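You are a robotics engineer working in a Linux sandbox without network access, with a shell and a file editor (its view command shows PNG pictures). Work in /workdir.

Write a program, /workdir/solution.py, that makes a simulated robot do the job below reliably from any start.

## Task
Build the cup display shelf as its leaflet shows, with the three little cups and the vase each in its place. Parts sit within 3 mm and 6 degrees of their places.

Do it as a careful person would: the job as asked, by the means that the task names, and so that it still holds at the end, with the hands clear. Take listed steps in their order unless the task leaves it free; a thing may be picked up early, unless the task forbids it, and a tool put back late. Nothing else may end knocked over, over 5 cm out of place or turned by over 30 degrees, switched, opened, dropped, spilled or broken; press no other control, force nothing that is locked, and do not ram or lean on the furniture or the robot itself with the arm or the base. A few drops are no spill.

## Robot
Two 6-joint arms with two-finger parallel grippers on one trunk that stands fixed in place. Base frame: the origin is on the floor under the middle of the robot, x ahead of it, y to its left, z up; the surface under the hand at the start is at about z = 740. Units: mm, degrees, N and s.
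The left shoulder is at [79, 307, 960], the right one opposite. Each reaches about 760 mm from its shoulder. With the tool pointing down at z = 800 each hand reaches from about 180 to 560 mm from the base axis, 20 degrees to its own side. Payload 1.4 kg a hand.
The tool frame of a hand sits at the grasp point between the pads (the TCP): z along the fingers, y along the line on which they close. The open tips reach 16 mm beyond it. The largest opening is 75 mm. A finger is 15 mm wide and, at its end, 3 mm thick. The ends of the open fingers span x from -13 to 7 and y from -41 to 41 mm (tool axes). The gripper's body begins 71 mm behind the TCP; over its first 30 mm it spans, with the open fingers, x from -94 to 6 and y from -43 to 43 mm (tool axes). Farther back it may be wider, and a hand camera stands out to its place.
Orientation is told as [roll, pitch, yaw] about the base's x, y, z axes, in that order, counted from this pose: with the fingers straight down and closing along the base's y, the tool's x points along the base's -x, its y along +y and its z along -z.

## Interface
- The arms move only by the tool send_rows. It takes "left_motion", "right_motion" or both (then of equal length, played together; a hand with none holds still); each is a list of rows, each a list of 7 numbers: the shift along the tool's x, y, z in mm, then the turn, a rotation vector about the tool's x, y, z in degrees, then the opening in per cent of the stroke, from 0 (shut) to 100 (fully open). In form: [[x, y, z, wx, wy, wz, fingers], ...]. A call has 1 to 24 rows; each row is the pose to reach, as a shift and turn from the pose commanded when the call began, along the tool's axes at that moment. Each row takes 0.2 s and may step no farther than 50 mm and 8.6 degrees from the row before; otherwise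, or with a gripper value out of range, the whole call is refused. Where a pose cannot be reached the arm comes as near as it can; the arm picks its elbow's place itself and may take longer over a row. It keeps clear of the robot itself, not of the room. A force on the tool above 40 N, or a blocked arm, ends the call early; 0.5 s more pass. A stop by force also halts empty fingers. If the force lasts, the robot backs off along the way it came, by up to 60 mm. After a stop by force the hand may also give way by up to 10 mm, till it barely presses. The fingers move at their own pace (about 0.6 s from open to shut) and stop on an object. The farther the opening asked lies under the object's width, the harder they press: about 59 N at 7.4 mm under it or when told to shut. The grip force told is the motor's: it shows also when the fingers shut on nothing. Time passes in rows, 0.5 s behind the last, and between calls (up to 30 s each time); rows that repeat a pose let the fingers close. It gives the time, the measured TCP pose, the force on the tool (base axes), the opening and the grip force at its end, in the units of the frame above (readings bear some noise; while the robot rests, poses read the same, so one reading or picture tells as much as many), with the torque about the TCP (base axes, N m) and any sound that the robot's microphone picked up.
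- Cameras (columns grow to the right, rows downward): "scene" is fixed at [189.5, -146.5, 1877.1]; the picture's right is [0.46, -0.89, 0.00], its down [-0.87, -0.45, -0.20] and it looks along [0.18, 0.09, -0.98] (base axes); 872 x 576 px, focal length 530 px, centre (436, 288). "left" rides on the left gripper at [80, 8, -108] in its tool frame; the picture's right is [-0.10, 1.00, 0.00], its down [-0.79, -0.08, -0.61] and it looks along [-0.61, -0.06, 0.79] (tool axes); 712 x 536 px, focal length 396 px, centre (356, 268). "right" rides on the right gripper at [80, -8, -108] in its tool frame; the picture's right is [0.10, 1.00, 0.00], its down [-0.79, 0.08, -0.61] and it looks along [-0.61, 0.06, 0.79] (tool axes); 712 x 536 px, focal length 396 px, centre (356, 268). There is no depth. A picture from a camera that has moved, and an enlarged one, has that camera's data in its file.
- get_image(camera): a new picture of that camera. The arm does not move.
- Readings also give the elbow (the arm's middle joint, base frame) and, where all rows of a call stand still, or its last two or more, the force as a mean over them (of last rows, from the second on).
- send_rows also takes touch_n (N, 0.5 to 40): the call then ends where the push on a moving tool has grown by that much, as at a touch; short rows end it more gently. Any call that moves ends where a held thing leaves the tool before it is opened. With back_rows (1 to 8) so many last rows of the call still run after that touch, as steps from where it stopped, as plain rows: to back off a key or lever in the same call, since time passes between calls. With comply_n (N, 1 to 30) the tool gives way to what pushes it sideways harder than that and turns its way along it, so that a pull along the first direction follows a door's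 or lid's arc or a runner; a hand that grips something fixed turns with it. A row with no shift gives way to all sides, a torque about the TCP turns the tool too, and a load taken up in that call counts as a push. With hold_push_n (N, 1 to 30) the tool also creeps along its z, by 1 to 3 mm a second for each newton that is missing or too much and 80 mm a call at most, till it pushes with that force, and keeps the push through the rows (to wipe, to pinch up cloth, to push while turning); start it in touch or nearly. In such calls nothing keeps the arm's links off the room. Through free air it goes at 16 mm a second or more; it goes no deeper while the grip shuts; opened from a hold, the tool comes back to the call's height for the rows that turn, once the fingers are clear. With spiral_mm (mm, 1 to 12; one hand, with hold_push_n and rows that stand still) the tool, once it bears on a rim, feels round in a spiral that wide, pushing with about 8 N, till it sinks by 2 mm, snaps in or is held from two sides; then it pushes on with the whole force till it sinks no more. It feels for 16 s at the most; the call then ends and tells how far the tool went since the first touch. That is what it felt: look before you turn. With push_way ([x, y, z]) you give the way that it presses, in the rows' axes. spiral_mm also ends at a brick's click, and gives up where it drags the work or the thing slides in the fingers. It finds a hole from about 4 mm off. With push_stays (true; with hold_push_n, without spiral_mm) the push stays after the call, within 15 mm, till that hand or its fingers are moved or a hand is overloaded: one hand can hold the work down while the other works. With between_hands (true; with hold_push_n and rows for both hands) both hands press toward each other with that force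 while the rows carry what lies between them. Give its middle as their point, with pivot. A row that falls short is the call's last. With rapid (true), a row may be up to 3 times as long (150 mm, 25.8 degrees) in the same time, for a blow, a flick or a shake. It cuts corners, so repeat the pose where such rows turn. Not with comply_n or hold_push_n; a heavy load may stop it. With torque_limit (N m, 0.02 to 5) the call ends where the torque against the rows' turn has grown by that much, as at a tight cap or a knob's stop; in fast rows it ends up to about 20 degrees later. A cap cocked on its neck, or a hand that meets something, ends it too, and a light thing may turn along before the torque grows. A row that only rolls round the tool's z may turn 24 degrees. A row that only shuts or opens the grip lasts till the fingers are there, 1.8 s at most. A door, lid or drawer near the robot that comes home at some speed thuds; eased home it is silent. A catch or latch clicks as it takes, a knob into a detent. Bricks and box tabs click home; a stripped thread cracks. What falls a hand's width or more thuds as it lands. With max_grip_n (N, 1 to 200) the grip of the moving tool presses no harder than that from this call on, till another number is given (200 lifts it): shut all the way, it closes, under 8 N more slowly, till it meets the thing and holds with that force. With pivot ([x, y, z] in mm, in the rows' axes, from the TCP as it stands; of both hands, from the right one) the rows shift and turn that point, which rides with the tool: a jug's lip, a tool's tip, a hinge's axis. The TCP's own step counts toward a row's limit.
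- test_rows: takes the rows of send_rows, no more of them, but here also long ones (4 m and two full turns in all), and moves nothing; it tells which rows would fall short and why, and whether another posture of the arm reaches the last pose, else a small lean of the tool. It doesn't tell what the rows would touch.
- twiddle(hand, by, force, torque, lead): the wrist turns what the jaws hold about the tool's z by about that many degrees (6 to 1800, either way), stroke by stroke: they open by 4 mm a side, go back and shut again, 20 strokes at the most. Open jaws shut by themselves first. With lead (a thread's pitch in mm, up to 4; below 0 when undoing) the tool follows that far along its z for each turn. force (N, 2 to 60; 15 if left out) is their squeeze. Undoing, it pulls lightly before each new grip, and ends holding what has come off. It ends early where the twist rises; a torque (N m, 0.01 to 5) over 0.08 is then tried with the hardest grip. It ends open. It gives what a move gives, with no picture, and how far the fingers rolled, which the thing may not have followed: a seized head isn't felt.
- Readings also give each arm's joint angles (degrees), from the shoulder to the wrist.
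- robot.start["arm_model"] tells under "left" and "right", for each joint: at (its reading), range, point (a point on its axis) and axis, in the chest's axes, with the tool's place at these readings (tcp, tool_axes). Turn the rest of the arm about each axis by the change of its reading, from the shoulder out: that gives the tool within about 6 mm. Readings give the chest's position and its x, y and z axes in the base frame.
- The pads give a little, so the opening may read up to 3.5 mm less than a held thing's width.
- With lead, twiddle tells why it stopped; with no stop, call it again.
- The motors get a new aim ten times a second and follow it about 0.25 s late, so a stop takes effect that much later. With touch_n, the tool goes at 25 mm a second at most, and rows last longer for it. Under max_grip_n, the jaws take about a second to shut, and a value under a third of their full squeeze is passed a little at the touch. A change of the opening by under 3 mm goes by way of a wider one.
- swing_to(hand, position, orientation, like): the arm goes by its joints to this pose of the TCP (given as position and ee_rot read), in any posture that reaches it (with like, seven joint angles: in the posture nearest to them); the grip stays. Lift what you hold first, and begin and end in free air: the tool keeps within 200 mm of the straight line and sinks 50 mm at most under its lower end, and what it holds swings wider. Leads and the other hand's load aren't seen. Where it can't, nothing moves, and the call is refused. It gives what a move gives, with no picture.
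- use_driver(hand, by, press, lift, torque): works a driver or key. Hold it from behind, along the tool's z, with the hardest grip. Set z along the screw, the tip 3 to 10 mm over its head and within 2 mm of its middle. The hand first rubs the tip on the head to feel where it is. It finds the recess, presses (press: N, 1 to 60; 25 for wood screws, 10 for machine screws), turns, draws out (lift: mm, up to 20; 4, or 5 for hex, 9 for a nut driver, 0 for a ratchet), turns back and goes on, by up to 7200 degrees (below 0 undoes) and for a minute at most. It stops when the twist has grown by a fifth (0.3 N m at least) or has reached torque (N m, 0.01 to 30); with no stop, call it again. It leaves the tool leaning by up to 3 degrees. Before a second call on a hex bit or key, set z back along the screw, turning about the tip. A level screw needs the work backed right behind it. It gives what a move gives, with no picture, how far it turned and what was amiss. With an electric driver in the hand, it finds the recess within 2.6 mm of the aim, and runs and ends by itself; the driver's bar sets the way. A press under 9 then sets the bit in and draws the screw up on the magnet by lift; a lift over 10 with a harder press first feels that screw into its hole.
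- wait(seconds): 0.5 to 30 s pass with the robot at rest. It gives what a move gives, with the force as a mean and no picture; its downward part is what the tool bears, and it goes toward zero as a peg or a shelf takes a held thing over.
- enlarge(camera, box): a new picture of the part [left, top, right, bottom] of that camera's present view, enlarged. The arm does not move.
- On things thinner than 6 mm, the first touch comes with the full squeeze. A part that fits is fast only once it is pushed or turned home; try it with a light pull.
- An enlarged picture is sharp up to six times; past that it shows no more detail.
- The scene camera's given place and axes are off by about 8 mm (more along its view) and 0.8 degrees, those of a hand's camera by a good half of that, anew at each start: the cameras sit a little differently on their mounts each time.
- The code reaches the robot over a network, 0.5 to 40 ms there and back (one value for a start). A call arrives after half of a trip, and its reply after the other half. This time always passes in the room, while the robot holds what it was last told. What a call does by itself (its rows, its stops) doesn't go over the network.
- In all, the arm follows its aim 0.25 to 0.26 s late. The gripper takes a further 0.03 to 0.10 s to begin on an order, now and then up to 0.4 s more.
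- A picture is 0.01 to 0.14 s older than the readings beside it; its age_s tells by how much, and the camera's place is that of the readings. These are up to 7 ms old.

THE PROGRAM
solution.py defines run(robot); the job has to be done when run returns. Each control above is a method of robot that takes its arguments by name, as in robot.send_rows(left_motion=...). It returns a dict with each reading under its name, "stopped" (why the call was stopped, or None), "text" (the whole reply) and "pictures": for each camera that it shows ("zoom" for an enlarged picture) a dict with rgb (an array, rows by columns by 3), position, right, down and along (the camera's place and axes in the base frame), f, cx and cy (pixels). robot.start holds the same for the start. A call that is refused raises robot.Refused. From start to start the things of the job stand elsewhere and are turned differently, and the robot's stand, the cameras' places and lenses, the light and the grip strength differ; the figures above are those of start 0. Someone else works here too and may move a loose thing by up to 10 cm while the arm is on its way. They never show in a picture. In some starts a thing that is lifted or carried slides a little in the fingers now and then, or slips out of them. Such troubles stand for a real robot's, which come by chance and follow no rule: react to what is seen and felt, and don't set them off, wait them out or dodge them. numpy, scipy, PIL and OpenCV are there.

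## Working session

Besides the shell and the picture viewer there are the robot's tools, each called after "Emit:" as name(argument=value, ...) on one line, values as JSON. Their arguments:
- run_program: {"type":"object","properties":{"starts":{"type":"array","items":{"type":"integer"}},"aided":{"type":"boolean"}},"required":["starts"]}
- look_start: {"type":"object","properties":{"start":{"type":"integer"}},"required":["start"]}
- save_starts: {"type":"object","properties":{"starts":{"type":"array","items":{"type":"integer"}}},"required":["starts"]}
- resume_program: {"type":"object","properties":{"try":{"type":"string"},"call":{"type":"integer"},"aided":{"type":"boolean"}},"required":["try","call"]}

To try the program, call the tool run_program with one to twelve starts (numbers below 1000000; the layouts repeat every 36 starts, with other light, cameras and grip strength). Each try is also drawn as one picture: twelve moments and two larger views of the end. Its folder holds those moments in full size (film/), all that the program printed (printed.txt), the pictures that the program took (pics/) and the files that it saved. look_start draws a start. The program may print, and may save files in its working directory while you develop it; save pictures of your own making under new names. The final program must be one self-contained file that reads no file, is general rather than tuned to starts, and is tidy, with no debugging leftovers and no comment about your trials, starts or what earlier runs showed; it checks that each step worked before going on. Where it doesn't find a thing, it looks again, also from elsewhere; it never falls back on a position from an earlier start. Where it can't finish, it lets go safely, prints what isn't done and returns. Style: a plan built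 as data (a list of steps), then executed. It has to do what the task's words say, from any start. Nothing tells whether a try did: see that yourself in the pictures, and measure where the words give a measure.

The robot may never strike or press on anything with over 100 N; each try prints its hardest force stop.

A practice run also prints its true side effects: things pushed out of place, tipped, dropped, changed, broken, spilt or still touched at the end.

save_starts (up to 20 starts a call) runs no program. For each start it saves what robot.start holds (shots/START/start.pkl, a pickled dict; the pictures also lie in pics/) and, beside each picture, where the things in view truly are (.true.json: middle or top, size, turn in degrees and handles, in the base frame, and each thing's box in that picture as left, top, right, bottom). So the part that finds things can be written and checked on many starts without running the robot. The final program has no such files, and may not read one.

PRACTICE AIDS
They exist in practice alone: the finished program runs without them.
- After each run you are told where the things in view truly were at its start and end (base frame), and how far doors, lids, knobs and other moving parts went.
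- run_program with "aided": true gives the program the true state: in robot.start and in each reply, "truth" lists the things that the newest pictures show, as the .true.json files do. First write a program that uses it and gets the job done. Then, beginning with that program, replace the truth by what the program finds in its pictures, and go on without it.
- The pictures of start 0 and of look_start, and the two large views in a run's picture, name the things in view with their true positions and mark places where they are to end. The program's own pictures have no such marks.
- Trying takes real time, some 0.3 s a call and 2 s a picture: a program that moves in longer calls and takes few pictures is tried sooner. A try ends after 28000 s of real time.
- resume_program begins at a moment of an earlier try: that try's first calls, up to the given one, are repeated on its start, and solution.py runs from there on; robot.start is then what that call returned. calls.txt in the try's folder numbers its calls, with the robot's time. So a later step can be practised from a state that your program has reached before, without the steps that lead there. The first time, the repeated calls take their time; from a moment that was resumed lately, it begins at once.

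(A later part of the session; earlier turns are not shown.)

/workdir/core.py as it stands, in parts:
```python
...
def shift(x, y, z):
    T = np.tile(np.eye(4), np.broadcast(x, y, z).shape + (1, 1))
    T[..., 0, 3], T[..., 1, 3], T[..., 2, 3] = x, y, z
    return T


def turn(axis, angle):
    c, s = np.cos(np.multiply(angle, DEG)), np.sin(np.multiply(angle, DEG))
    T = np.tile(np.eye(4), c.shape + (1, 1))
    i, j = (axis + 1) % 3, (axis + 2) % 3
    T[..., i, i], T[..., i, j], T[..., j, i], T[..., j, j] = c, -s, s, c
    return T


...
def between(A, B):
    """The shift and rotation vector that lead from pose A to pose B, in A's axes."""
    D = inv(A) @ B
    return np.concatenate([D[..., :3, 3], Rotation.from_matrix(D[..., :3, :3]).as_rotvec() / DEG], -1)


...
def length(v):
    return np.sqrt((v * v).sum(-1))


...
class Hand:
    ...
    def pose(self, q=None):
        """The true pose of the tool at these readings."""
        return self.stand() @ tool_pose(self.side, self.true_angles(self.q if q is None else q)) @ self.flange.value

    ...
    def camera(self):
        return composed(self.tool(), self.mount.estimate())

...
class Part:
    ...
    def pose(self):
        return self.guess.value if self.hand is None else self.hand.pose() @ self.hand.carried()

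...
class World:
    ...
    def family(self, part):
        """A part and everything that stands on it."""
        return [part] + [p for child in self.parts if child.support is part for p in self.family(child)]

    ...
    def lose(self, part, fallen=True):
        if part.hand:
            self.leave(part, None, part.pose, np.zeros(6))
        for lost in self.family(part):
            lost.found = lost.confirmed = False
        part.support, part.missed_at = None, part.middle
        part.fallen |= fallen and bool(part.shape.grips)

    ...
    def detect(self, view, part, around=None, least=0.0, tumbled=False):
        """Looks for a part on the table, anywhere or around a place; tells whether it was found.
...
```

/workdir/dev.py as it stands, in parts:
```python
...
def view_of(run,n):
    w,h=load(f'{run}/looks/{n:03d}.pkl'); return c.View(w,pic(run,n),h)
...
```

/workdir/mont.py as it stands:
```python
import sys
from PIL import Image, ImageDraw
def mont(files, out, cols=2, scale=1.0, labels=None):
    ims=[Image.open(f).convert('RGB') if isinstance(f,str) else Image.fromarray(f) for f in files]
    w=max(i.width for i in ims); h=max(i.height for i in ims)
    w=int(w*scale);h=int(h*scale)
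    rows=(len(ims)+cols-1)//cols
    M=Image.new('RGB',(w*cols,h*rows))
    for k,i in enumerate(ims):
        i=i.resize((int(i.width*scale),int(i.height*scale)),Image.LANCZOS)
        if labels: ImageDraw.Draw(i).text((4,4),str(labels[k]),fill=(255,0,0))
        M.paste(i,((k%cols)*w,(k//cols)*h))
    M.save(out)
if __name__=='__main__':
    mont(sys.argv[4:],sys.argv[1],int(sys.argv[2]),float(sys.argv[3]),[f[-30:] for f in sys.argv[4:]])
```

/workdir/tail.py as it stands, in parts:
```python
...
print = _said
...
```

```bash
cd /workdir; cat tail.py; cat ed.py; ls runs | tail -40; cat lg.sh
```

```text
# ======== development only
import pickle, time, os, sys, json, io, traceback
_LOG = open('log.txt', 'w', buffering=1); _T0 = time.time(); _S = dict(calls=0, looks=0, time=0.0)
np.set_printoptions(precision=2, suppress=True, linewidth=200)
_SHAPES = dict(PLINTH=PLINTH, HOLDER=HOLDER, SHORT=SHORT, TALL=TALL, CREST=CREST, FOUR_SLOT=FOUR_SLOT, THREE_SLOT=THREE_SLOT, TOP_BOARD=TOP_BOARD, CUP=CUP, VASE=VASE)
_CLASSES = {k: v for k, v in globals().items() if isinstance(v, type) and v.__module__ == __name__}
def log(*a): print('[%4.0f c%d t%.0f]' % (time.time() - _T0, _S['calls'], _S['time']), *a, file=_LOG)
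class _P(pickle.Pickler):
    def persistent_id(self, o):
        if isinstance(o, Shape): return next(k for k, v in _SHAPES.items() if v is o)
        if isinstance(o, type) and _CLASSES.get(o.__name__) is o: return o.__name__
        if isinstance(o, _Robot): return 'ROBOT'
def _dump(o, f):
    with open(f, 'wb') as h: _P(h).dump(o)
def _load(f, robot):
    u = pickle.Unpickler(open(f, 'rb')); u.persistent_load = lambda k: robot if k == 'ROBOT' else globals()[k]; return u.load()
class _Robot:
    def __init__(s, r): s.r = r; s.start = r.start; s.Refused = r.Refused
    def __getattr__(s, n):
        def f(**k):
            _S['calls'] += 1
            try: rep = getattr(s.r, n)(**k)
            except s.Refused as e: log('REFUSED', n, e); raise
            _S['time'] = rep.get('time', _S['time']); _S['last'] = rep
            if n == 'get_image': _S['pic'] = rep['pictures'][k['camera']]
            else:
                more = [l for l in rep['text'].split('\n') if not l.startswith(('left_', 'right_', 'chest', 'time')) and 'joints allow a turn' not in l and l.strip()]
                if rep.get('stopped') or n != 'send_rows' or any(l not in _S.setdefault('seen', set()) or 'ound' in l for l in more): log('REPLY', n, rep.get('stopped'), '|'.join(more)[:400]); _S.setdefault('seen', set()).update(more)
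            return rep
        return f
def _overlay(view):
    img = view.picture.rgb.copy(); C = view.camera()[0]
    for p in view.world.parts:
        if not p.found or p.last_fit is None: continue
        s = view.sight([p]); T = inv(C) @ p.pose; pts, w, _ = s.samples(T)
        if not len(pts): continue
        uv, n, _ = s.project(T, pts, w); o, st = view.picture.nearest_edge(uv, n, 2.)
        col = (0, 255, 0) if p.last_fit.good else (255, 0, 0)
        for u, a, b in zip(uv, o, st): cv2.circle(img, (int(u[0] * 16), int(u[1] * 16)), 10, col if abs(a) < 1.2 and b > .3 else (255, 0, 255), -1, cv2.LINE_AA, 4)
    return img
def _wrap(cls, name, before=None, after=None):
    f = getattr(cls, name)
    def g(self, *a, **k):
        x = before(self, *a, **k) if before else None
        r = f(self, *a, **k)
        if after: after(self, x, r, *a, **k)
        return r
    setattr(cls, name, g)
def _short(p): return p.name.replace(' upright', '').replace('-slot board', '').replace(' board', '') + str(_S['b'].world.parts.index(p))
def _look0(b, hand=None):
    _S['looks'] += 1; _dump((b.world, hand), 'looks/%03d.pkl' % _S['looks'])
    return {p: (p.found, p.pose) for p in b.world.parts}
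def _look1(b, was, view, hand=None):
    n = _S['looks']; d = dict(_S['pic']); cv2.imwrite('looks/%03d.png' % n, d.pop('rgb')[..., ::-1]); pickle.dump(d, open('looks/%03d.cam' % n, 'wb'))
    cv2.imwrite('looks/%03d.jpg' % n, _overlay(view)[..., ::-1]); out = []
    for p in b.world.parts:
        f = p.last_fit; d = length(was[p][1][:3, 3] - p.pose[:3, 3])
        if was[p][0] != p.found: out.append(('+' if p.found else 'LOST:') + _short(p) + str(p.pose[:3, 3].round().astype(int)))
        elif f is not None and (p.hand or not f.good or d > 3 or p is _S.get('part')): out.append('%s%s(%.2f n%d d%.1f)' % ('' if f.good else '!', _short(p), f.match, f.count, d))
    log('look', n, hand.name if hand else 'scene', '%d good' % sum(bool(p.last_fit and p.last_fit.good) for p in b.world.parts), *out)
_wrap(Builder, 'look', _look0, _look1)
def _moved(tag):
    def after(arm, q0, r, goal, *a, **k):
        q0, c0 = q0; a = ['x%d' % (_S['calls'] - c0)]
        h = arm.hand; T = goal if goal.ndim == 2 else h.pose(goal); q = h.readings(T); e = between(T, h.pose())
        log('  ', tag, h.name[0], *a, *k, 'way %.0f' % length(h.pose(q0)[:3, 3] - T[:3, 3]), 'err', (h.pose() - T)[:3, 3].round(1), '%.1fdeg' % length(e[3:]), 'dq', h.q - q, 'F', _S['last'].get(h.name + '_wrist_force'), 'w%.1f' % h.width)
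        print(json.dumps([tag, h.name, list(a), list(k), *[x.round(3).tolist() for x in (q0, q, h.q, arm.aim)], h.part.name if h.part else None]), file=_MOV)
    return after
_MOV = open('moves.txt', 'w', buffering=1)
for _n in ('travel', 'slide', 'ease'): _wrap(Arm, _n, lambda arm, *a, **k: (arm.hand.q.copy(), _S['calls']), _moved(_n))
_wrap(Arm, 'jaws', None, lambda arm, x, r, o, **k: log('   jaws', o, 'w%.1f' % arm.hand.width, 'N', _S['last'][arm.hand.name + '_gripper_force']))
def _tr0(b, part, leg, step=None, final=False):
    h, g, s = leg.hand, leg.grasp, leg.spot; _S['part'] = part; tl = lambda T: np.degrees(np.arccos(-T[2, 2])); A, B = part.pose @ g.pose, s.pose @ leg.twin @ g.pose
    log('TRANSFER', _short(part), h.name, 'w%.0f depth %.0f tilt %.0f>%.0f' % (g.width, g.depth, tl(A), tl(B)), part.pose[:3, 3].round(), '->', s.pose[:3, 3].round(), 'GOAL' if final else 'station', 'q', h.readings(A).round(), h.readings(B).round())
_wrap(Builder, 'transfer', _tr0)
_print = print
def _said(*a, **k):
    _print(*a, **k)
    if not k: log('SAID', *a)
print = _said
def _snap(b, tag):
    _dump((b, tag, {k: _S[k] for k in ('calls', 'time')}), 'snap_%d.pkl' % _S['calls']); log('=====', tag, 'snapshot at call', _S['calls'])
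_wrap(Builder, 'attempt', lambda b, step: _snap(b, step.name))
_wrap(Builder, 'review', lambda b: _snap(b, 'review'))
_wrap(Builder, 'think_ahead', lambda b: _snap(b, 'think'))
def vagueness(self, part, support):
    """How uncertain the level place of a part's feet over a support is."""
    T, rows = relative(support.estimate(), part.estimate())
    spreads = [self.belief.spread(T[:2, :3] @ adjoint(shift(*-foot))[:3] @ rows) for foot in part.shape.feet]
    return np.sqrt(np.linalg.eigvalsh(spreads).max())

World.vagueness = vagueness
def _w0(b, hand, tool, support, used): return b.world.vagueness(hand.part, support)
_wrap(Builder, 'watch', _w0, lambda b, x, r, hand, tool, support, used: log('WATCH %.2f' % x, 'far %.0f' % length(b.world.other(hand).camera()[0][:3, 3] - hand.part.middle)))
_wrap(Builder, 'inspect', None, lambda b, x, r, hand, support=None: hand.part and b.world.plinth.found and log('   vague %.2f' % b.world.vagueness(hand.part, b.world.plinth)))
def _init1(b, x, r, robot): _S['b'] = b
_wrap(Builder, '__init__', None, _init1)
_R = np.random.default_rng(int(os.getcwd().split('start')[-1]) + 1000 * int(os.getcwd().split('/')[-1][:3]) if 'start' in os.getcwd() else 0); _CFG = json.load(open('/workdir/dev.json'))
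def _take1(w, x, r, hand, part, grasp):
    _S['fuse'] = None
    if part not in _S.setdefault('dropped', set()) and _R.random() < _CFG.get('drop', 0):
        _S['fuse'] = _R.choice(4, p=[.2, .3, .38, .12]) if part.shape.profile is None else _R.choice(3, p=[.45, .4, .15])
_wrap(World, 'take', None, _take1)
_follow = Arm.follow
def _follow1(arm, paths, free=True):
    part = arm.hand.part
    if part and _S.get('fuse') is not None:
        _S['fuse'] -= 1
        if _S['fuse'] < 0:
            _S['fuse'] = None; _S['dropped'].add(part); path = np.concatenate([paths[0]] + [p[1:] for p in paths[1:]])
            _follow(arm, [path[:_R.integers(2, len(path) + 1)]], False); log('DROP', _short(part), part.middle.round())
            arm.jaws(min(arm.hand.grasp.width + 8, 75)); arm.jaws(0, max_grip_n=200); arm.jaws(0); log('NOT DROPPED')
    _follow(arm, paths, free)
Arm.follow = _follow1
_wrap(Builder, 'shove', lambda b, part, hand, first, last: log('SHOVE', _short(part), hand.name, first[:3, 3].round(), last[:3, 3].round()))
_wrap(Builder, 'make_way', lambda b, part, goal: log('MAKEWAY', _short(part), part.pose.round(2)[:3].tolist()))
_run = run
def run(robot):
    os.makedirs('looks', exist_ok=True); robot = _Robot(robot); cfg = json.load(open('/workdir/dev.json'))
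    try:
        if cfg.get('resume'):
            b, tag, st = _load(cfg['resume'] if isinstance(cfg['resume'], str) else cfg['resume'][os.getcwd().split('start')[-1]], robot); _S.update(st); _S['b'] = b; b.__dict__.setdefault('creep', {})
            if tag == 'think': b.think_ahead()
            if cfg.get('until'): del PLAN[[s.name for s in PLAN].index(cfg['until']) + 1:]
            b.build(); b.put_aside(); b.clear_hands()
        elif cfg.get('survey'):
            b = Builder(robot); b.survey(); _snap(b, 'think')
            print('missing', [p.name for p in b.world.parts if not p.found])
        elif cfg.get('until'):
            del PLAN[[s.name for s in PLAN].index(cfg['until']) + 1:]; _run(robot)
        else: _run(robot)
    except Exception:
        log(traceback.format_exc()); print('CRASH')
    finally:
        b = _S['b']; _snap(b, 'end')
        for p in b.world.parts: log('end', _short(p), p.found, p.middle.round(1), (inv(b.world.plinth.pose) @ p.pose)[:3, 3].round(1) if p in b.placed.values() else '')
def sub(f,a,b,n=1):
    import glob
    f=glob.glob('/workdir/src/'+f+'_*.py')[0] if len(f)==1 else f
    s=open(f).read(); assert s.count(a)>=1,(f,a); assert n==0 or s.count(a)==n,(f,a,s.count(a)); open(f,'w').write(s.replace(a,b))
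016_start11
016_start2
016_start4
016_start5
016_start7
016_start8
017_start1
018_start10
018_start12
018_start13
018_start14
018_start2
018_start3
018_start6
018_start9
019_start2
020_start13
021_start2
022_start15
022_start16
022_start17
022_start36
022_start37
022_start39
022_start40
022_start41
022_start43
022_start44
023_start74
023_start75
023_start78
023_start81
023_start82
023_start83
023_start84
023_start85
023_start86
023_start87
023_start88
023_start89
#!/bin/bash
# lg.sh run start firstcall lastcall [exclude-regex]
awk -v a=$3 -v b=$4 '{ if (match($0,/ c[0-9]+ t/)) { c=substr($0,RSTART+2,RLENGTH-4)+0; if (c>=a && c<=b) print } }' runs/$1_start$2/log.txt | grep -v "${5:-ease\|travel\|jaws}" | sed -E 's/^\[ *[0-9]+ (c[0-9]+) t[0-9]+\]/\1/; s/ F \[[^]]*\]//; s/dq \[[^]]*\]//; s/ +/ /g; s/ snapshot at call.*//' | cut -c1-190
```

```bash
cd /workdir; cat u14.py; grep -n "SAID\|LOST\|DROP\|=====" runs/023_start85/log.txt | head -70 | cut -c1-170; cat runs/023_start85/printed.txt | tail -5 | cut -c1-300
```

```text
from dev import *
from core import *
import sys,time
run=sys.argv[1]; ims=[]
for n in map(int,sys.argv[2:]):
    v=view_of(run,n); w=v.world; w.study(v); was=[p for p in w.parts if not p.found]; t=time.time(); w.detect_missing(v)
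    print(n,[(short(w,p),p.found,p.middle.round(),p.pose[2,:3].round(2),p.last_fit and round(p.last_fit.match,2)) if p.found else (short(w,p),'-') for p in was],'%.1fs'%(time.time()-t))
    ims.append(overlay(v))
mont(ims[:6],'m.png',3,0.6)
21:[  88 c23 t67] ===== think snapshot at call 23
22:[ 626 c23 t67] ===== low left upright snapshot at call 23
37:[ 688 c37 t128] DROP short11 [451.  83. 831.]
39:[ 691 c39 t130] SAID low left upright: it has slipped out
50:[ 731 c49 t152] ===== low left upright snapshot at call 49
80:[ 914 c76 t225] ===== low middle upright snapshot at call 76
92:[ 978 c89 t265] DROP short9 [373. 307. 815.]
94:[ 980 c91 t268] SAID low middle upright: it has slipped out
99:[ 992 c95 t275] ===== low middle upright snapshot at call 95
142:[1146 c140 t361] ===== tall right upright snapshot at call 140
181:[1304 c180 t459] ===== green cup snapshot at call 180
194:[1338 c190 t488] SAID green cup: stopped in row 13 (right hand): the held thing left the tool; the commanded pose is now the measured one
201:[1359 c197 t504] ===== green cup snapshot at call 197
226:[1461 c224 t566] look 68 right 7 good LOST:cup14[351 -36 740] cup16(0.85 n95 d1.0)
244:[1498 c243 t589] ===== vase snapshot at call 243
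284:[1612 c286 t671] ===== vase snapshot at call 286
328:[1704 c326 t732] ===== four-slot board snapshot at call 326
359:[1793 c355 t795] ===== blue cup snapshot at call 355
391:[1881 c381 t848] ===== tall left upright snapshot at call 381
422:[1968 c415 t915] ===== second middle upright snapshot at call 415
453:[2052 c444 t974] ===== three-slot board snapshot at call 444
465:[2080 c456 t1003] DROP three3 [ 555. -113.  756.]
469:[2084 c459 t1006] NOT DROPPED
503:[2186 c493 t1078] SAID three-slot board: it has not stayed where it was put
512:[2214 c502 t1099] ===== tall right upright snapshot at call 502
521:[2244 c510 t1120] SAID tall right upright: it is hard to get at from this side
530:[2275 c519 t1142] ===== tall right upright snapshot at call 519
540:[2301 c527 t1161] SAID tall right upright: the fingers do not get round it
549:[2329 c535 t1179] ===== tall right upright snapshot at call 535
561:[2369 c546 t1207] SAID tall right upright: it does not lie as it did
570:[2405 c554 t1229] ===== tall right upright snapshot at call 554
608:[2544 c594 t1308] ===== tall right upright snapshot at call 594
623:[2600 c608 t1344] SAID tall right upright: it does not lie as it did
632:[2627 c618 t1369] ===== tall right upright snapshot at call 618
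641:[2647 c626 t1387] SAID tall right upright: it is hard to get at from this side
650:[2670 c634 t1405] ===== tall right upright snapshot at call 634
653:[2676 c636 t1409] look 209 right 0 good LOST:plinth0[448 -46 740] LOST:four2[446   1 817] LOST:vase5[ 451 -113  762] LOST:tall6[ 453 -160  763] LOST:tall7[444  44 829
654:[2676 c636 t1409] SAID tall right upright: it does not lie as it did
670:[2743 c655 t1456] look 217 right 0 good !holder1(0.22 n63 d0.0) LOST:crest13[324  54 751] !cup14(0.46 n87 d0.0)
671:[2743 c655 t1456] ===== low left upright snapshot at call 655
681:[2790 c665 t1481] look 222 right 1 good LOST:cup14[355 -33 740]
683:[2797 c667 t1487] look 223 right 1 good LOST:crest12[615 233 751]
686:[2816 c672 t1504] look 224 left 2 good +three3[306  52 740] LOST:crest13[324  55 751]
697:[2861 c686 t1542] look 229 right 0 good LOST:holder1[420 311 740] LOST:short8[345 351 756]
741:[3052 c745 t1711] SAID low left upright: it is not to be seen
763:[3144 c770 t1772] ===== low left upright snapshot at call 770
833:[3472 c863 t2023] SAID low left upright: it is not to be seen
837:[3489 c868 t2034] look 293 left 2 good LOST:holder1[420 317 740] LOST:short8[345 357 756]
843:[3520 c875 t2057] ===== low middle upright snapshot at call 875
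878:[3643 c920 t2180] look 311 left 3 good LOST:holder1[447 275 740] LOST:short8[522 235 756]
913:[3756 c966 t2308] SAID low middle upright: it is not to be seen
923:[3787 c979 t2344] ===== low middle upright snapshot at call 979
925:[3793 c981 t2348] look 332 right 4 good LOST:holder1[420 317 740] LOST:short8[345 357 756]
993:[4040 c1071 t2599] SAID low middle upright: it is not to be seen
1002:[4066 c1080 t2620] ===== tall right upright snapshot at call 1080
1071:[4311 c1174 t2874] SAID tall right upright: it is not to be seen
1080:[4332 c1183 t2894] ===== green cup snapshot at call 1183
1089:[4359 c1194 t2922] look 407 right 3 good LOST:holder1[420 317 740] LOST:short8[495 277 756]
1149:[4572 c1271 t3127] SAID green cup: it is not to be seen
1159:[4613 c1283 t3160] ===== green cup snapshot at call 1283
1187:[4717 c1320 t3258] look 452 right 4 good LOST:crest12[615 233 751]
1229:[4893 c1376 t3415] SAID green cup: it is not to be seen
1233:[4906 c1381 t3427] look 473 left 2 good LOST:holder1[420 317 740] LOST:short8[345 357 756]
1239:[4930 c1388 t3449] ===== vase snapshot at call 1388
1309:[5195 c1478 t3699] SAID vase: it is not to be seen
1318:[5219 c1487 t3719] ===== vase snapshot at call 1487
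1387:[5478 c1577 t3961] SAID vase: it is not to be seen
1396:[5508 c1587 t3984] ===== four-slot board snapshot at call 1587
1465:[5760 c1674 t4226] SAID four-slot board: it is not to be seen
1475:[5792 c1686 t4256] ===== four-slot board snapshot at call 1686
second middle upright: it is not to be seen
three-slot board: it is not to be seen
three-slot board: it is not to be seen
three-slot board: it is not to be seen
Not done: low left upright, low middle upright, tall right upright, green cup, vase, four-slot board, blue cup, tall left upright, second middle upright, three-slot board, top upright, top board, white cup, left crest, right crest
```

```bash
cd /workdir; cat dev.py; cat build.py; grep -h "LOST:plinth\|LOST:holder" runs/01[3-9]*/log.txt runs/02*/log.txt | wc -l; grep -l "LOST:plinth\|LOST:holder" runs/01[3-9]*/log.txt runs/02*/log.txt; grep -H "plinth0(.* d[0-9][0-9]\.\|plinth0(.* d[0-9][0-9][0-9]\." runs/01[3-9]*/log.txt runs/02*/log.txt | cut -c1-200 | head
```

```text
"""offline helpers"""
import core as c, numpy as np, cv2, json, pickle, glob
from mont import mont
np.set_printoptions(precision=2,suppress=True,linewidth=220)
NAMES={'shelf plinth':'plinth','short upright':'short upright','tall upright':'tall upright','four-slot board':'four-slot board','three-slot board':'three-slot board','long top board':'top board','end crest':'crest','thimble cup':'cup','little vase':'vase','slotted parts holder':'holder'}
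SH=dict(c.KIT)
def truth(n):
    out={}
    for cam in ('scene','left','right'):
        for t in json.load(open(f'/workdir/shots/{n}/pics/000_{cam}.true.json'))['things']:
            if t['name'] in NAMES:
                s=SH[NAMES[t['name']]]; z=756 if isinstance(s,c.Upright) else 740+s.tenon
                out[t['name'],tuple(t['centre'])]=(NAMES[t['name']],c.shift(*t['centre'][:2],z)@c.turn(c.Z,t['yaw']))
    P=[p for p in out.values() if p[0]!='holder']
    U=[T for s,T in P if s=='tall upright']; R=U[0].copy(); R[:3,3]=np.mean([T[:3,3] for T in U],0)
    S=np.mean([T[:3,3] for s,T in P if s=='short upright'],0)
    if (c.inv(R)@[*S,1])[1]>0: R=R@c.HALF_TURN
    return P+[('holder',R@c.shift(50,-40,-16))]
def overlay(view,m=c):
    img=view.picture.rgb.copy(); C=view.camera()[0]
    for p in view.world.parts:
        if not p.found: continue
        s=view.sight([p]); T=m.inv(C)@p.pose; pts,w,_=s.samples(T)
        if not len(pts): continue
        uv,n,_=s.project(T,pts,w); o,st=view.picture.nearest_edge(uv,n,2.)
        col=(0,255,0) if p.last_fit is not None and p.last_fit.good else (255,0,0)
        for u,a,b in zip(uv,o,st): cv2.circle(img,(int(u[0]*16),int(u[1]*16)),10,col if abs(a)<1.2 and b>.3 else (255,0,255),-1,cv2.LINE_AA,4)
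    return img
def load(f):
    u=pickle.Unpickler(open(f,'rb')); u.persistent_load=lambda k: None if k=='ROBOT' else getattr(c,k); return u.load()
def pic(run,n):
    d=pickle.load(open(f'{run}/looks/{n:03d}.cam','rb')); d['rgb']=np.ascontiguousarray(cv2.imread(f'{run}/looks/{n:03d}.png')[...,::-1]); return d
def view_of(run,n):
    w,h=load(f'{run}/looks/{n:03d}.pkl'); return c.View(w,pic(run,n),h)
def fake(hands):
    r={}
    for h in hands:
        T=c.tool_pose(h.side,h.q)@c.inv(c.DOWN)
        r[h.name+'_position']=T[:3,3]; r[h.name+'_ee_rot']=c.Rotation.from_matrix(T[:3,:3]).as_euler('xyz',degrees=True); r[h.name+'_grip_width']=h.width
    return r
def short(w,p): return p.name.replace(' upright', '').replace('-slot board', '').replace(' board', '') + str(w.parts.index(p))
def compare(w,n):
    T=truth(n); out=[]
    for p in w.parts:
        if p.support: continue
        if not p.found: out.append('MISSING '+short(w,p)); continue
        cand=[t for s,t in T if s==p.name]
        if not cand: out.append(short(w,p)+'?'); continue
        e=min((c.between(t,p.pose) for t in cand),key=lambda e:c.length(e[:2]))
        t=min(cand,key=lambda t:c.length((t-p.pose)[:2,3]))
        yaw=e[5] if p is w.plinth or p is w.holder else (e[5]+90)%180-90
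        out.append('%s(%.0f %.0f %.1f%s)'%(short(w,p),*(p.pose-t)[:3,3],'' if p.shape.profile is not None else ' %.1fd'%yaw))
    return out
import glob,sys,os
os.chdir('/workdir')
core=''.join(open(f).read() for f in sorted(glob.glob('src/[a-y]_*.py')))
open('core.py','w').write(core)
if len(sys.argv)>1:
    tail='' if sys.argv[1]=='final' else open(sys.argv[1]).read()
    open('solution.py','w').write(core+tail)
print(len(core.splitlines()),'lines')
16
runs/023_start85/log.txt
runs/015_start0/log.txt:[1417 c458 t1136] look 147 left 3 good !plinth0(0.00 n285 s0.0 d0.0) LOST:four2[ 506 -402  740] !three3(0.04 n95 s0.1 d0.0) !top4(0.10 n247 s0.9 d0.0) tall6(0.79 n159 s4.8 d19.
```

```bash
cd /workdir; ./lg.sh 023 85 626 700 "ease\|jaws" | head -50; cat > u17.py <<'E'
# displace the shelf in the belief, lose it, and see whether a saved look finds it again
from dev import *
from core import *
import sys,time
run=sys.argv[1]
for n in map(int,sys.argv[2:]):
    v=view_of(run,n); w=v.world; P=w.plinth; true=P.pose.copy(); fam=w.family(P)
    ch=shift(*true[:3,3])@shift(-60,70,0)@turn(Z,15)@shift(*-true[:3,3])
    for p in fam: p.guess.value=ch@p.guess.value
    w.lose(P); t=time.time(); ok=w.detect(v,P)
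    print(n,v.hand.name if v.hand else 'scene',len(fam),'dist %.0f'%length(v.camera()[0][:3,3]-true[:3,3]),ok,between(true,P.pose).round(1) if ok else '',[round(p.last_fit.match,2) for p in fam if p.last_fit] if ok else '','%.1fs'%(time.time()-t))
E
grep -n "=====" runs/023_start86/log.txt | cut -c1-90; grep -c look runs/023_start86/log.txt
```

```text
c626 look 204 right 9 good !three3(0.17 n302 d0.0) tall6(0.68 n201 d0.0) !short10(0.10 n169 d0.0)
c626 SAID tall right upright: it is hard to get at from this side
c627 travel r x1 way 53 err [-0.1 -0.6 0.6] 0.2deg w75.0
c628 look 205 right 12 good !three3(0.33 n219 d0.0) tall6(0.66 n182 d0.0) !short10(0.06 n62 d0.0)
c629 travel r x1 way 74 err [ 0.9 -0.4 -0.9] 0.3deg w75.0
c630 look 206 right 11 good !three3(0.21 n262 d0.0) tall6(0.56 n233 d0.0) !short10(0.03 n33 d0.0)
c631 travel r x1 way 195 err [-0.7 -0.7 0.8] 0.1deg w75.0
c632 look 207 right 13 good !three3(0.36 n209 d0.0) tall6(0.66 n113 d0.0) !short10(0.06 n82 d0.0)
c633 travel r x1 way 186 err [ 0.7 0.4 -0.4] 0.2deg w75.0
c634 look 208 right 7 good !three3(0.37 n379 d0.0) !vase5(0.28 n72 d0.0) tall6(0.64 n165 d0.0) !short9(0.50 n50 d0.0) !short10(0.03 n173 d0.0)
c634 ===== tall right upright
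c634 TRANSFER tall6 right w56 depth 35 tilt 14>20 [ 453. -160. 763.] -> [ 453. -161. 762.] GOAL q [ 11. 36. -6. -31. 14. -94.] [ 7. 36. -4. -32. 20. -90.]
c635 travel r x1 way 125 err [-0.9 -0.9 -3. ] 0.7deg w75.0
c636 look 209 right 0 good LOST:plinth0[448 -46 740] LOST:four2[446 1 817] LOST:vase5[ 451 -113 762] LOST:tall6[ 453 -160 763] LOST:tall7[444 44 829] LOST:short9[449 -66 762] LOST:short10[44
c636 SAID tall right upright: it does not lie as it did
c637 travel r x1 way 105 err [2.2 2.2 2.7] 0.7deg w75.0
c638 look 210 right 3 good !crest12(0.00 n27 d0.0)
c639 travel r x1 way 78 err [-17. -3.4 29.5] 4.5deg w74.7
c640 look 211 right 1 good
c641 travel r x1 way 187 err [0.1 1.2 1.5] 0.5deg w75.0
c642 look 212 right 4 good
c643 travel r x1 way 188 err [-19.8 -5.6 39.3] 2.6deg w74.7
c644 look 213 right 2 good !holder1(0.08 n37 d0.0)
c645 travel r x1 way 122 err [-0.1 -0.2 -0.7] 0.4deg w75.0
c646 look 214 right 3 good !holder1(0.00 n44 d0.0)
c648 travel r x2 way 181 err [-5.3 6. 6.8] 1.3deg w75.0
c649 look 215 right 1 good
c651 travel r x2 way 329 err [ 3.8 -0.1 2.1] 1.6deg w75.0
c652 look 216 right 4 good
c654 travel r x2 way 345 err [-0.1 -1.4 -4.3] 0.5deg w75.0
c655 look 217 right 0 good !holder1(0.22 n63 d0.0) LOST:crest13[324 54 751] !cup14(0.46 n87 d0.0)
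c655 ===== low left upright
c656 travel r x1 way 129 err [ 3.7 -8.9 -1.7] 2.2deg w75.0
c657 look 218 right 3 good +crest13[324 55 751]
c658 travel r x1 way 104 err [-20.3 -13.3 27.7] 4.6deg w74.4
c659 look 219 right 1 good
c660 travel r x1 way 185 err [-0.6 -0.4 -0.4] 0.1deg w75.0
c661 look 220 right 4 good
c662 travel r x1 way 214 err [-9.6 7. 6.6] 2.3deg w75.0
c663 look 221 right 3 good !holder1(0.08 n61 d0.0)
c664 travel r x1 way 149 err [-1.5 -0.3 -2.9] 0.6deg w75.0
c665 look 222 right 1 good LOST:cup14[355 -33 740]
c666 travel r x1 way 140 err [-3.2 1.1 0.5] 1.0deg w75.0
c667 look 223 right 1 good LOST:crest12[615 233 751]
c669 travel r x2 way 550 err [-0.2 -1. -0.2] 0.6deg w75.0
c671 travel l x2 way 442 err [ 0.2 -1.8 0.3] 0.3deg w74.7
c672 look 224 left 2 good +three3[306 52 740] LOST:crest13[324 55 751]
c673 travel l x1 way 203 err [ 2.9 -1.1 -2.1] 0.4deg w74.7
c674 look 225 left 1 good
c676 travel l x2 way 587 err [0.7 0.2 2.7] 0.8deg w74.7
21:[  92 c25 t73] ===== think snapshot at call 25
22:[ 704 c25 t73] ===== low left upright snapshot at call 25
58:[ 919 c59 t166] ===== low middle upright snapshot at call 59
119:[1150 c118 t309] ===== tall right upright snapshot at call 118
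189:[1390 c186 t469] ===== green cup snapshot at call 186
229:[1492 c224 t540] ===== vase snapshot at call 224
275:[1623 c272 t634] ===== four-slot board snapshot at call 272
294:[1674 c290 t677] ===== four-slot board snapshot at call 290
328:[1752 c321 t730] ===== blue cup snapshot at call 321
364:[1877 c359 t804] ===== tall left upright snapshot at call 359
395:[1956 c388 t863] ===== second middle upright snapshot at call 388
456:[2155 c446 t1002] ===== three-slot board snapshot at call 446
462:[2176 c451 t1021] ===== three-slot board snapshot at call 451
492:[2264 c477 t1072] ===== top upright snapshot at call 477
562:[2512 c547 t1211] ===== top board snapshot at call 547
581:[2584 c572 t1268] ===== top board snapshot at call 572
619:[2690 c617 t1345] ===== white cup snapshot at call 617
655:[2794 c659 t1427] ===== left crest snapshot at call 659
694:[2897 c698 t1497] ===== right crest snapshot at call 698
754:[3129 c763 t1642] ===== review snapshot at call 763
764:[3172 c773 t1675] ===== end snapshot at call 773
217
```

```bash
cd /workdir; export OMP_NUM_THREADS=1; python build.py; grep "look" runs/023_start86/log.txt | awk '{ if (match($0,/ c[0-9]+ t/)) { c=substr($0,RSTART+2,RLENGTH-4)+0; if (c>760 || (c>440 && c<480)|| (c>315 && c<325)) print } }' | cut -c1-100; python u14.py runs/023_start85 209 210 211 212 213 214 215 216 2>&1 | cut -c1-250
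```

```text
2354 lines
[1750 c320 t730] look 94 left 8 good four2(0.98 n474 d0.3)
[1752 c321 t730] look 95 right 13 good four2(0.91 n129 d0.1)
[2154 c445 t1002] look 130 right 9 good short9(0.92 n167 d0.8)
[2155 c446 t1002] look 131 left 13 good short9(0.92 n84 d0.1)
[2176 c451 t1021] look 132 right 1 good three3(0.97 n467 d84.2)
[2187 c454 t1029] look 133 right 2 good three3(0.97 n383 d0.7) !tall6(0.45 n122 d0.1)
[2191 c456 t1032] look 134 right 2 good three3(0.95 n468 d0.1) !tall6(0.51 n51 d0.0)
[2207 c462 t1042] look 135 right 3 good three3(0.96 n467 d1.3)
[2220 c464 t1048] look 136 right 5 good three3(0.92 n468 d0.4)
[2247 c470 t1063] look 137 left 13 good three3(0.93 n127 d0.4)
[2249 c471 t1063] look 138 right 4 good three3(0.92 n469 d0.2)
[2262 c476 t1072] look 139 right 6 good three3(0.97 n346 d0.2)
[2264 c477 t1072] look 140 left 13 good three3(0.97 n159 d0.2)
[3127 c762 t1642] look 213 right 13 good crest13(0.66 n108 d1.2)
[3129 c763 t1642] look 214 left 9 good crest13(0.93 n56 d0.1)
[3146 c767 t1655] look 215 right 16 good
[3154 c769 t1660] look 216 right 16 good crest13(0.62 n89 d0.1)
[3162 c771 t1666] look 217 right 15 good
209 [('plinth0', '-'), ('four2', '-'), ('three3', '-'), ('vase5', '-'), ('tall6', '-'), ('tall7', '-'), ('short9', '-'), ('short10', '-'), ('short11', '-'), ('cup15', '-'), ('cup16', '-')] 0.5s
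210 [('plinth0', '-'), ('four2', '-'), ('three3', '-'), ('vase5', '-'), ('tall6', '-'), ('tall7', '-'), ('short9', '-'), ('short10', '-'), ('short11', '-'), ('cup15', '-'), ('cup16', '-')] 0.6s
211 [('plinth0', '-'), ('four2', '-'), ('three3', '-'), ('vase5', '-'), ('tall6', '-'), ('tall7', '-'), ('short9', '-'), ('short10', '-'), ('short11', '-'), ('cup15', '-'), ('cup16', '-')] 0.6s
212 [('plinth0', '-'), ('four2', '-'), ('three3', '-'), ('vase5', '-'), ('tall6', '-'), ('tall7', '-'), ('short9', '-'), ('short10', '-'), ('short11', '-'), ('cup15', '-'), ('cup16', '-')] 0.6s
213 [('plinth0', '-'), ('four2', '-'), ('three3', '-'), ('vase5', '-'), ('tall6', '-'), ('tall7', '-'), ('short9', '-'), ('short10', '-'), ('short11', '-'), ('cup15', '-'), ('cup16', '-')] 0.5s
214 [('plinth0', '-'), ('four2', '-'), ('three3', '-'), ('vase5', '-'), ('tall6', '-'), ('tall7', '-'), ('short9', '-'), ('short10', '-'), ('short11', '-'), ('cup15', '-'), ('cup16', '-')] 0.5s
215 [('plinth0', '-'), ('four2', '-'), ('three3', '-'), ('vase5', '-'), ('tall6', '-'), ('tall7', '-'), ('short9', '-'), ('short10', '-'), ('short11', '-'), ('cup15', '-'), ('cup16', '-')] 0.5s
216 [('plinth0', '-'), ('four2', '-'), ('three3', '-'), ('vase5', '-'), ('tall6', '-'), ('tall7', '-'), ('short9', '-'), ('short10', '-'), ('short11', '-'), ('cup15', '-'), ('cup16', '-')] 0.6s
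```

View /workdir/m.png

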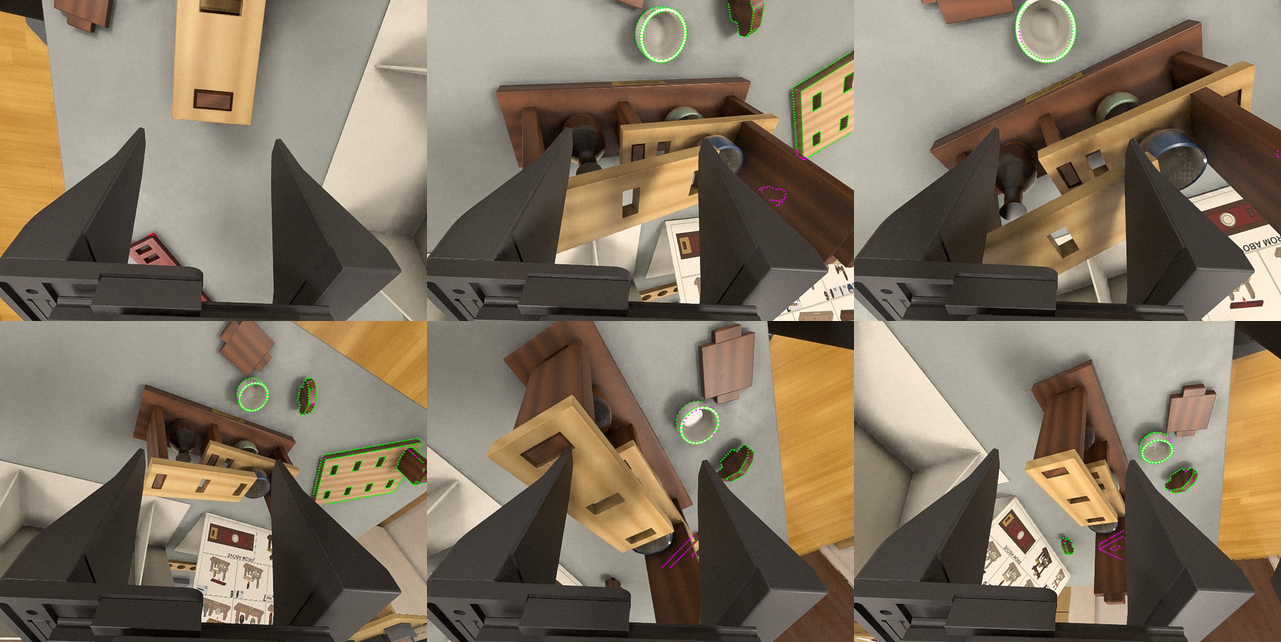

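```bash
cd /workdir; export OMP_NUM_THREADS=1; python u17.py runs/023_start86 94 95 130 131 137 140 213 214 215 216 217; grep -n "scene" runs/023_start86/log.txt | cut -c1-200; grep -n "class Sight" -A140 src/c_vision.py | head -170
```

```text
94 left 7 dist 256 True [ 0.3 -0.   0.1  0.   0.  -0.1] [np.float64(0.92), np.float64(0.99), np.float64(0.9), np.float64(0.94), np.float64(0.85), np.float64(0.89), np.float64(0.75)] 0.4s
95 right 7 dist 399 False   0.0s
130 right 10 dist 306 False   0.2s
131 left 10 dist 476 True [ 0.1  0.1  0.1  0.   0.  -0.1] [np.float64(0.96), np.float64(0.95), np.float64(0.89), np.float64(0.95), np.float64(0.94), np.float64(0.9), np.float64(0.86), np.float64(0.9), np.float64(0.79), np.float64(0.69)] 0.5s
137 left 10 dist 471 True [-0.7 -0.6  0.1  0.   0.  -0. ] [np.float64(0.88), np.float64(0.95), np.float64(0.82), np.float64(0.96), np.float64(1.0), np.float64(0.89), np.float64(0.89), np.float64(0.91), np.float64(0.86), np.float64(0.69)] 0.4s
140 left 11 dist 470 True [-0.1  0.2  0.1  0.   0.   0. ] [np.float64(0.9), np.float64(0.96), np.float64(0.97), np.float64(0.71), np.float64(0.96), np.float64(0.98), np.float64(0.95), np.float64(0.89), np.float64(0.93), np.float64(0.91), np.float64(0.76)] 0.5s
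213 right 16 dist 408 False   0.2s
214 left 16 dist 488 False   0.4s
215 right 16 dist 416 False   0.3s
216 right 16 dist 424 True [-0.3 -0.   0.1  0.   0.   0. ] [np.float64(0.97), np.float64(0.91), np.float64(0.89), np.float64(0.97), np.float64(0.88), np.float64(0.88), np.float64(0.91), np.float64(0.88), np.float64(0.63), np.float64(0.64), np.float64(0.84), np.float64(0.66), np.float64(0.81), np.float64(0.88), np.float64(0.9)] 0.5s
217 right 16 dist 338 True [-0.3  0.7  0.1  0.   0.  -0. ] [np.float64(0.97), np.float64(0.96), np.float64(0.94), np.float64(0.82), np.float64(0.87), np.float64(0.93), np.float64(0.91), np.float64(0.94), np.float64(0.91), np.float64(0.89), np.float64(0.92), np.float64(0.86), np.float64(0.91), np.float64(0.79), np.float64(0.62)] 0.5s
3:[  19 c4 t13] look 1 scene 12 good +holder1[346 227 740] +four2[556 106 740] +three3[ 547 -173  740] +vase5[ 533 -463  740] +tall6[393 298 756] +tall7[388 249 756] +short8[314 306 756] +short9[309 2
115:class Sight:
116-    """A rigid group of shapes before a camera.  Its pose is told in the camera's frame.
117-
118-    stand: the group's pose in the room; around: screens in the room; fixed: screens that ride with
119-    the camera, in its frame.
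120-    """
121-
122-    def __init__(self, picture, group, stand=shift(0, 0, 2 * TABLE), around=Screens(), fixed=Screens()):
123-        self.picture, self.group, self.around, self.fixed, self.stand = picture, group, around, fixed, stand
124-        self.own = Screens([(s, T, -0.9 if shape.profile is not None else -0.35)
125-                            for shape, T in group for s in shape.solids])
126-
127-    def shown(self, pose, points):
128-        eye, keep = inv(pose)[:3, 3], self.picture.holds(moved(pose, points))
129-        keep[keep] = ~self.fixed.hide(np.zeros(3), moved(pose, points[keep]))
130-        keep[keep] = ~self.own.hide(eye, points[keep])
131-        keep[keep] = ~self.around.hide((self.stand @ inv(pose))[:3, 3], moved(self.stand, points[keep]))
132-        return keep
133-
134-    def samples(self, pose, most=500, anywhere=False):
135-        """Visible points on the edges, the edges' directions there and the edges' numbers."""
136-        edges, numbers = [], []
137-        for shape, T in self.group:
138-            turned = shape.profile is not None
139-            lines = shape.outline(inv(pose @ T)[:3, 3]) if turned else shape.edges
140-            edges.append(moved(T, lines))
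141-            numbers.append(len(numbers) * 1000 + np.arange(len(lines)) // (7 if turned else 1))
142-        edges, numbers = np.concatenate(edges), np.concatenate(numbers)
143-        edges += (TABLE + 0.9 - moved(self.stand, edges)[..., 2:]).clip(0, 2) * self.stand[2, :3]
144-        ends = self.picture.pixels(moved(pose, edges))
145-        long = length(ends[:, 1] - ends[:, 0]).clip(1e-3, 900)
146-        counts = np.where(long > 1.2, np.maximum(long / max(4, long.sum() / most / 2), 1), 0).astype(int)
147-        which = np.repeat(np.arange(len(edges)), counts)
148-        share = (np.arange(len(which)) - (np.cumsum(counts) - counts)[which] + 0.5) / counts[which]
149-        ways = edges[which, 1] - edges[which, 0]
150-        points = edges[which, 0] + share[:, None] * ways
151-        keep = ~self.own.hide(inv(pose)[:3, 3], points) if anywhere else self.shown(pose, points)
152-        return points[keep], unit(ways[keep]), numbers[which][keep]
153-
154-    def colour_share(self, pose):
155-        """The share of the group's visible surface that has its proper colour in the picture."""
156-        right = []
157-        for shape, T in self.group:
158-            points = moved(T, shape.core[self.shown(pose, moved(T, shape.skin))])
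159-            right.append(self.picture.coloured(self.picture.pixels(moved(pose, points)), shape.colour))
160-        right = np.concatenate(right)
161-        return right.mean() if len(right) > 5 else 1.0
162-
163-    def project(self, pose, points, ways):
164-        """Pixels, edge normals and how the pixels follow a small motion of the group."""
165-        local = moved(pose, points)
166-        pixels = self.picture.pixels(local)
167-        normals = unit(self.picture.pixels(moved(pose, points + ways * 0.1)) - pixels)[:, ::-1] * (-1, 1)
168-        lens = np.zeros((len(points), 2, 3))
169-        lens[:, 0, 0] = lens[:, 1, 1] = 1
170-        lens[:, :, 2] = -local[:, :2] / local[:, 2:]
171-        slide = (lens * (self.picture.f / local[:, 2, None, None])) @ pose[:3, :3]
172-        return pixels, normals, np.concatenate([slide, np.cross(points[:, None], slide) * DEG], 2)
173-
174-    def search(self, pose, root):
175-        """The likeliest motion of the group, in standard deviations, by a narrowing random search."""
176-        points, ways, _ = self.samples(pose, 120)
177-        best = np.zeros(root.shape[1])
178-        if len(points) < 6:
179-            return best
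180-        pixels, normals, follow = self.project(pose, points, ways)
181-        follow = (follow @ root).reshape(-1, len(best))
182-        spread = follow.T @ follow / len(points)
183-        scale = np.sqrt(np.trace(spread))
184-        if scale < 1.2:
185-            return best
186-        tries = RANDOM.normal(size=(int(np.clip(scale * 150, 300, 2500)), len(best))) * 1.2
187-        tries[0], blur = 0, max(scale / 5, 1.5)
188-        while True:
189-            gaps = self.picture.gap_to_edge(pixels + (tries @ follow.T).reshape(len(tries), -1, 2), normals)
190-            merit = 70 * (1 / (1 + (gaps / blur) ** 2)).mean(1) - 0.5 * (tries ** 2).sum(1)
191-            if blur < 1.0:
192-                return tries[merit.argmax()]
193-            seeds = tries[np.argsort(-merit)[:20]]
194-            step = np.linalg.cholesky(np.linalg.inv(np.eye(len(best)) + spread * (2.2 / blur) ** 2))
195-            tries = np.r_[seeds, np.repeat(seeds, 25, 0) + RANDOM.normal(size=(500, len(best))) @ step.T]
196-            blur *= 0.7
197-
198-    def fit(self, pose, cov):
199-        """Fits the edges, starting from a pose with this covariance."""
200-        values, vectors = np.linalg.eigh(cov)
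201-        root = vectors * np.sqrt(values.clip(0))
202-        z = self.search(pose, root)
203-        for reach in (3.5, 2.5, 2.0):
204-            found = pose @ motion(root @ z)
205-            points, ways, numbers = self.samples(found)
206-            if len(points) < 10:
207-                return None
208-            pixels, normals, follow = self.project(found, points, ways)
209-            offsets, strength = self.picture.nearest_edge(pixels, normals, reach)
210-            sharp = strength > WEAKEST_EDGE
211-            usable = sharp & ~crowded(pixels, normals)
212-            slope = np.einsum('ni,nij->nj', normals, follow)
213-            model_error = 0.18 * self.picture.f / moved(found, points)[:, 2]
214-            start, rows = z, slope @ root
215-            for _ in range(5):
216-                miss = offsets - rows @ (z - start)
217-                trust = usable / (1 + (miss / (reach * 0.25)) ** 2) * (strength / 1.0).clip(0, 1)
218-                shared = np.bincount(numbers, trust)[numbers] / 2
219-                weight = trust / (0.1 + np.maximum(shared, 1) * (0.06 + model_error ** 2))
220-                z = np.linalg.solve(np.eye(6) + (rows.T * weight) @ rows, (rows.T * weight) @ (offsets + rows @ start))
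221-        hits = sharp & (np.abs(offsets - rows @ (z - start)) < 0.9 + model_error)
222-        return Fit(pose @ motion(root @ z), (slope.T * weight) @ slope, hits.mean() * (length(z) < 5.5), len(points))
223-
224-
225-def crowded(pixels, normals):
226-    """Which edge points have a parallel edge so close by that the two blur into one."""
227-    across = np.abs(normals @ pixels.T - (normals * pixels).sum(1)[:, None])
228-    ways = normals[:, ::-1] * (-1, 1)
229-    along = np.abs(ways @ pixels.T - (ways * pixels).sum(1)[:, None])
230-    return ((across > 0.6) & (across < 2.6) & (along < 4) & (np.abs(normals @ normals.T) > 0.97)).any(1)
231-
232-
233-class Fit:
234-    """A fitted pose.
235-
236-    match is the share of the visible edge points that lie on an edge in the picture, or 0 if the pose is unlikely.
237-    """
238-
239-    def __init__(self, pose, information, match, count):
240-        self.pose, self.information, self.match, self.count = pose, information, match, count
241-        self.good = False
```

```bash
cd /workdir; ./lg.sh 023 85 444 500 "travel"; cat u16.py | head -30
```

```text
c444 look 140 right 14 good short10(0.88 n97 d0.2)
c444 ===== three-slot board
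c444 TRANSFER three3 right w56 depth 20 tilt 20>20 [ 557. -113. 740.] -> [ 450. -101. 884.] GOAL q [ 9. 66. -30. -41. 19. -104.] [ 12. 35. -7. -30. 19. -96.]
c449 look 141 right 5 good three3(0.96 n336 d0.1)
c450 slide r x1 way 33 err [0.4 0.3 1.7] 0.2deg w75.0
c451 look 142 right 4 good three3(0.97 n388 d0.0)
c452 ease r x1 way 2 err [ 0.2 -0.1 0.5] 0.2deg w75.0
c453 slide r x1 free way 20 err [ 0.5 -0.8 -0.9] 0.2deg w75.0
c453 ease r x0 free way 1 err [ 0.5 -0.8 -0.9] 0.2deg w75.0
c454 jaws 0 w55.2 N 55.5
c455 slide r x1 free way 13 err [-1.6 -0.1 -2.8] 0.4deg w55.2
c456 DROP three3 [ 555. -113. 756.]
c457 jaws 64 w64.2 N 0.0
c458 jaws 0 w54.6 N 54.8
c459 jaws 0 w54.6 N 54.9
c459 NOT DROPPED
c460 slide r x5 free way 32 err [-2.5 -0.6 -4.7] 0.7deg w54.6
c461 look 143 right 4 good !three3(0.40 n339 d0.3)
c461 vague 1.31
c463 look 144 right 1 good !three3(0.22 n347 d3.5)
c463 vague 1.42
c464 slide r x1 way 24 err [ 0.6 -0.9 -1.4] 0.3deg w54.6
c468 ease r x5 way 24 err [ 0.7 0.1 -0.6] 0.2deg w54.6
c470 WATCH 1.86 far 321
c471 look 145 left 13 good three3(0.92 n153 d17.4) !short10(0.10 n91 d0.0) cup14(0.97 n72 d4.1)
c472 look 146 right 3 good three3(0.97 n333 d1.8) !tall6(0.19 n32 d0.0) !short10(0.01 n84 d0.0)
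c472 vague 0.21
c473 slide r x1 way 12 err [-0.1 -0.8 -3.9] 0.8deg w54.6
c475 ease r x3 way 12 err [ 0.1 0.2 -0.6] 0.6deg w54.6
c476 look 147 left 13 good three3(0.87 n175 d0.5) !short10(0.15 n53 d0.0)
c477 look 148 right 4 good three3(0.96 n408 d0.1)
c477 vague 0.20
c478 slide r x1 free way 9 err [ 0.4 -0.7 -1.4] 0.5deg w54.6
c479 slide r x1 free way 5 err [ 0.4 0.1 -0.9] 0.2deg w54.6
c480 jaws 75 w74.7 N 0.0
c481 slide r x1 free way 55 err [ 0.2 -0.3 -1.3] 0.0deg w74.7
c482 look 149 right 4 good !four2(0.00 n17 d0.7) !three3(0.36 n351 d0.8) !tall6(0.08 n76 d1.0) !short9(0.00 n26 d0.8)
c483 look 150 left 11 good !three3(0.26 n234 d0.6) !tall6(0.33 n86 d0.6) !short10(0.09 n58 d0.5)
c487 look 151 right 8 good !three3(0.24 n352 d0.1) !tall6(0.22 n105 d0.1) !short10(0.19 n89 d0.0)
c489 look 152 right 12 good !three3(0.00 n250 d0.1) !tall6(0.23 n101 d0.1) !short10(0.27 n51 d0.1)
c491 look 153 right 12 good !three3(0.12 n378 d0.1) !short10(0.29 n68 d0.0)
c493 look 154 right 12 good !three3(0.14 n130 d0.0) !short10(0.07 n56 d0.0)
c493 SAID three-slot board: it has not stayed where it was put
c495 look 155 right 11 good !three3(0.24 n245 d0.0) !short10(0.05 n44 d0.0)
c497 look 156 right 12 good !three3(0.18 n273 d0.1) !short10(0.04 n70 d0.1)
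c499 look 157 right 13 good !three3(0.37 n187 d0.0) !short10(0.08 n72 d0.0)
from dev import *
import sys
rows=[]
for run in sorted(glob.glob('runs/018_start*')+glob.glob('runs/02[23]_start*')):
    if run.endswith('85'): continue
    for l in open(run+'/moves.txt'):
        tag,hand,a,k,q0,q,q1,aim,part=json.loads(l)
        if tag=='travel':
            s=c.SIDES[hand]; rows.append((np.abs(np.subtract(q,q1)).max(),c.length((c.tool_pose(s,np.array(q))-c.tool_pose(s,np.array(q1)))[:3,3]),run[5:],part))
rows.sort(key=lambda r:-r[0]); print(len(rows),np.percentile([r[0] for r in rows],[50,90,99,99.9])); [print('%.1f deg %.0f mm'%r[:2],*r[2:]) for r in rows[:10]]
```

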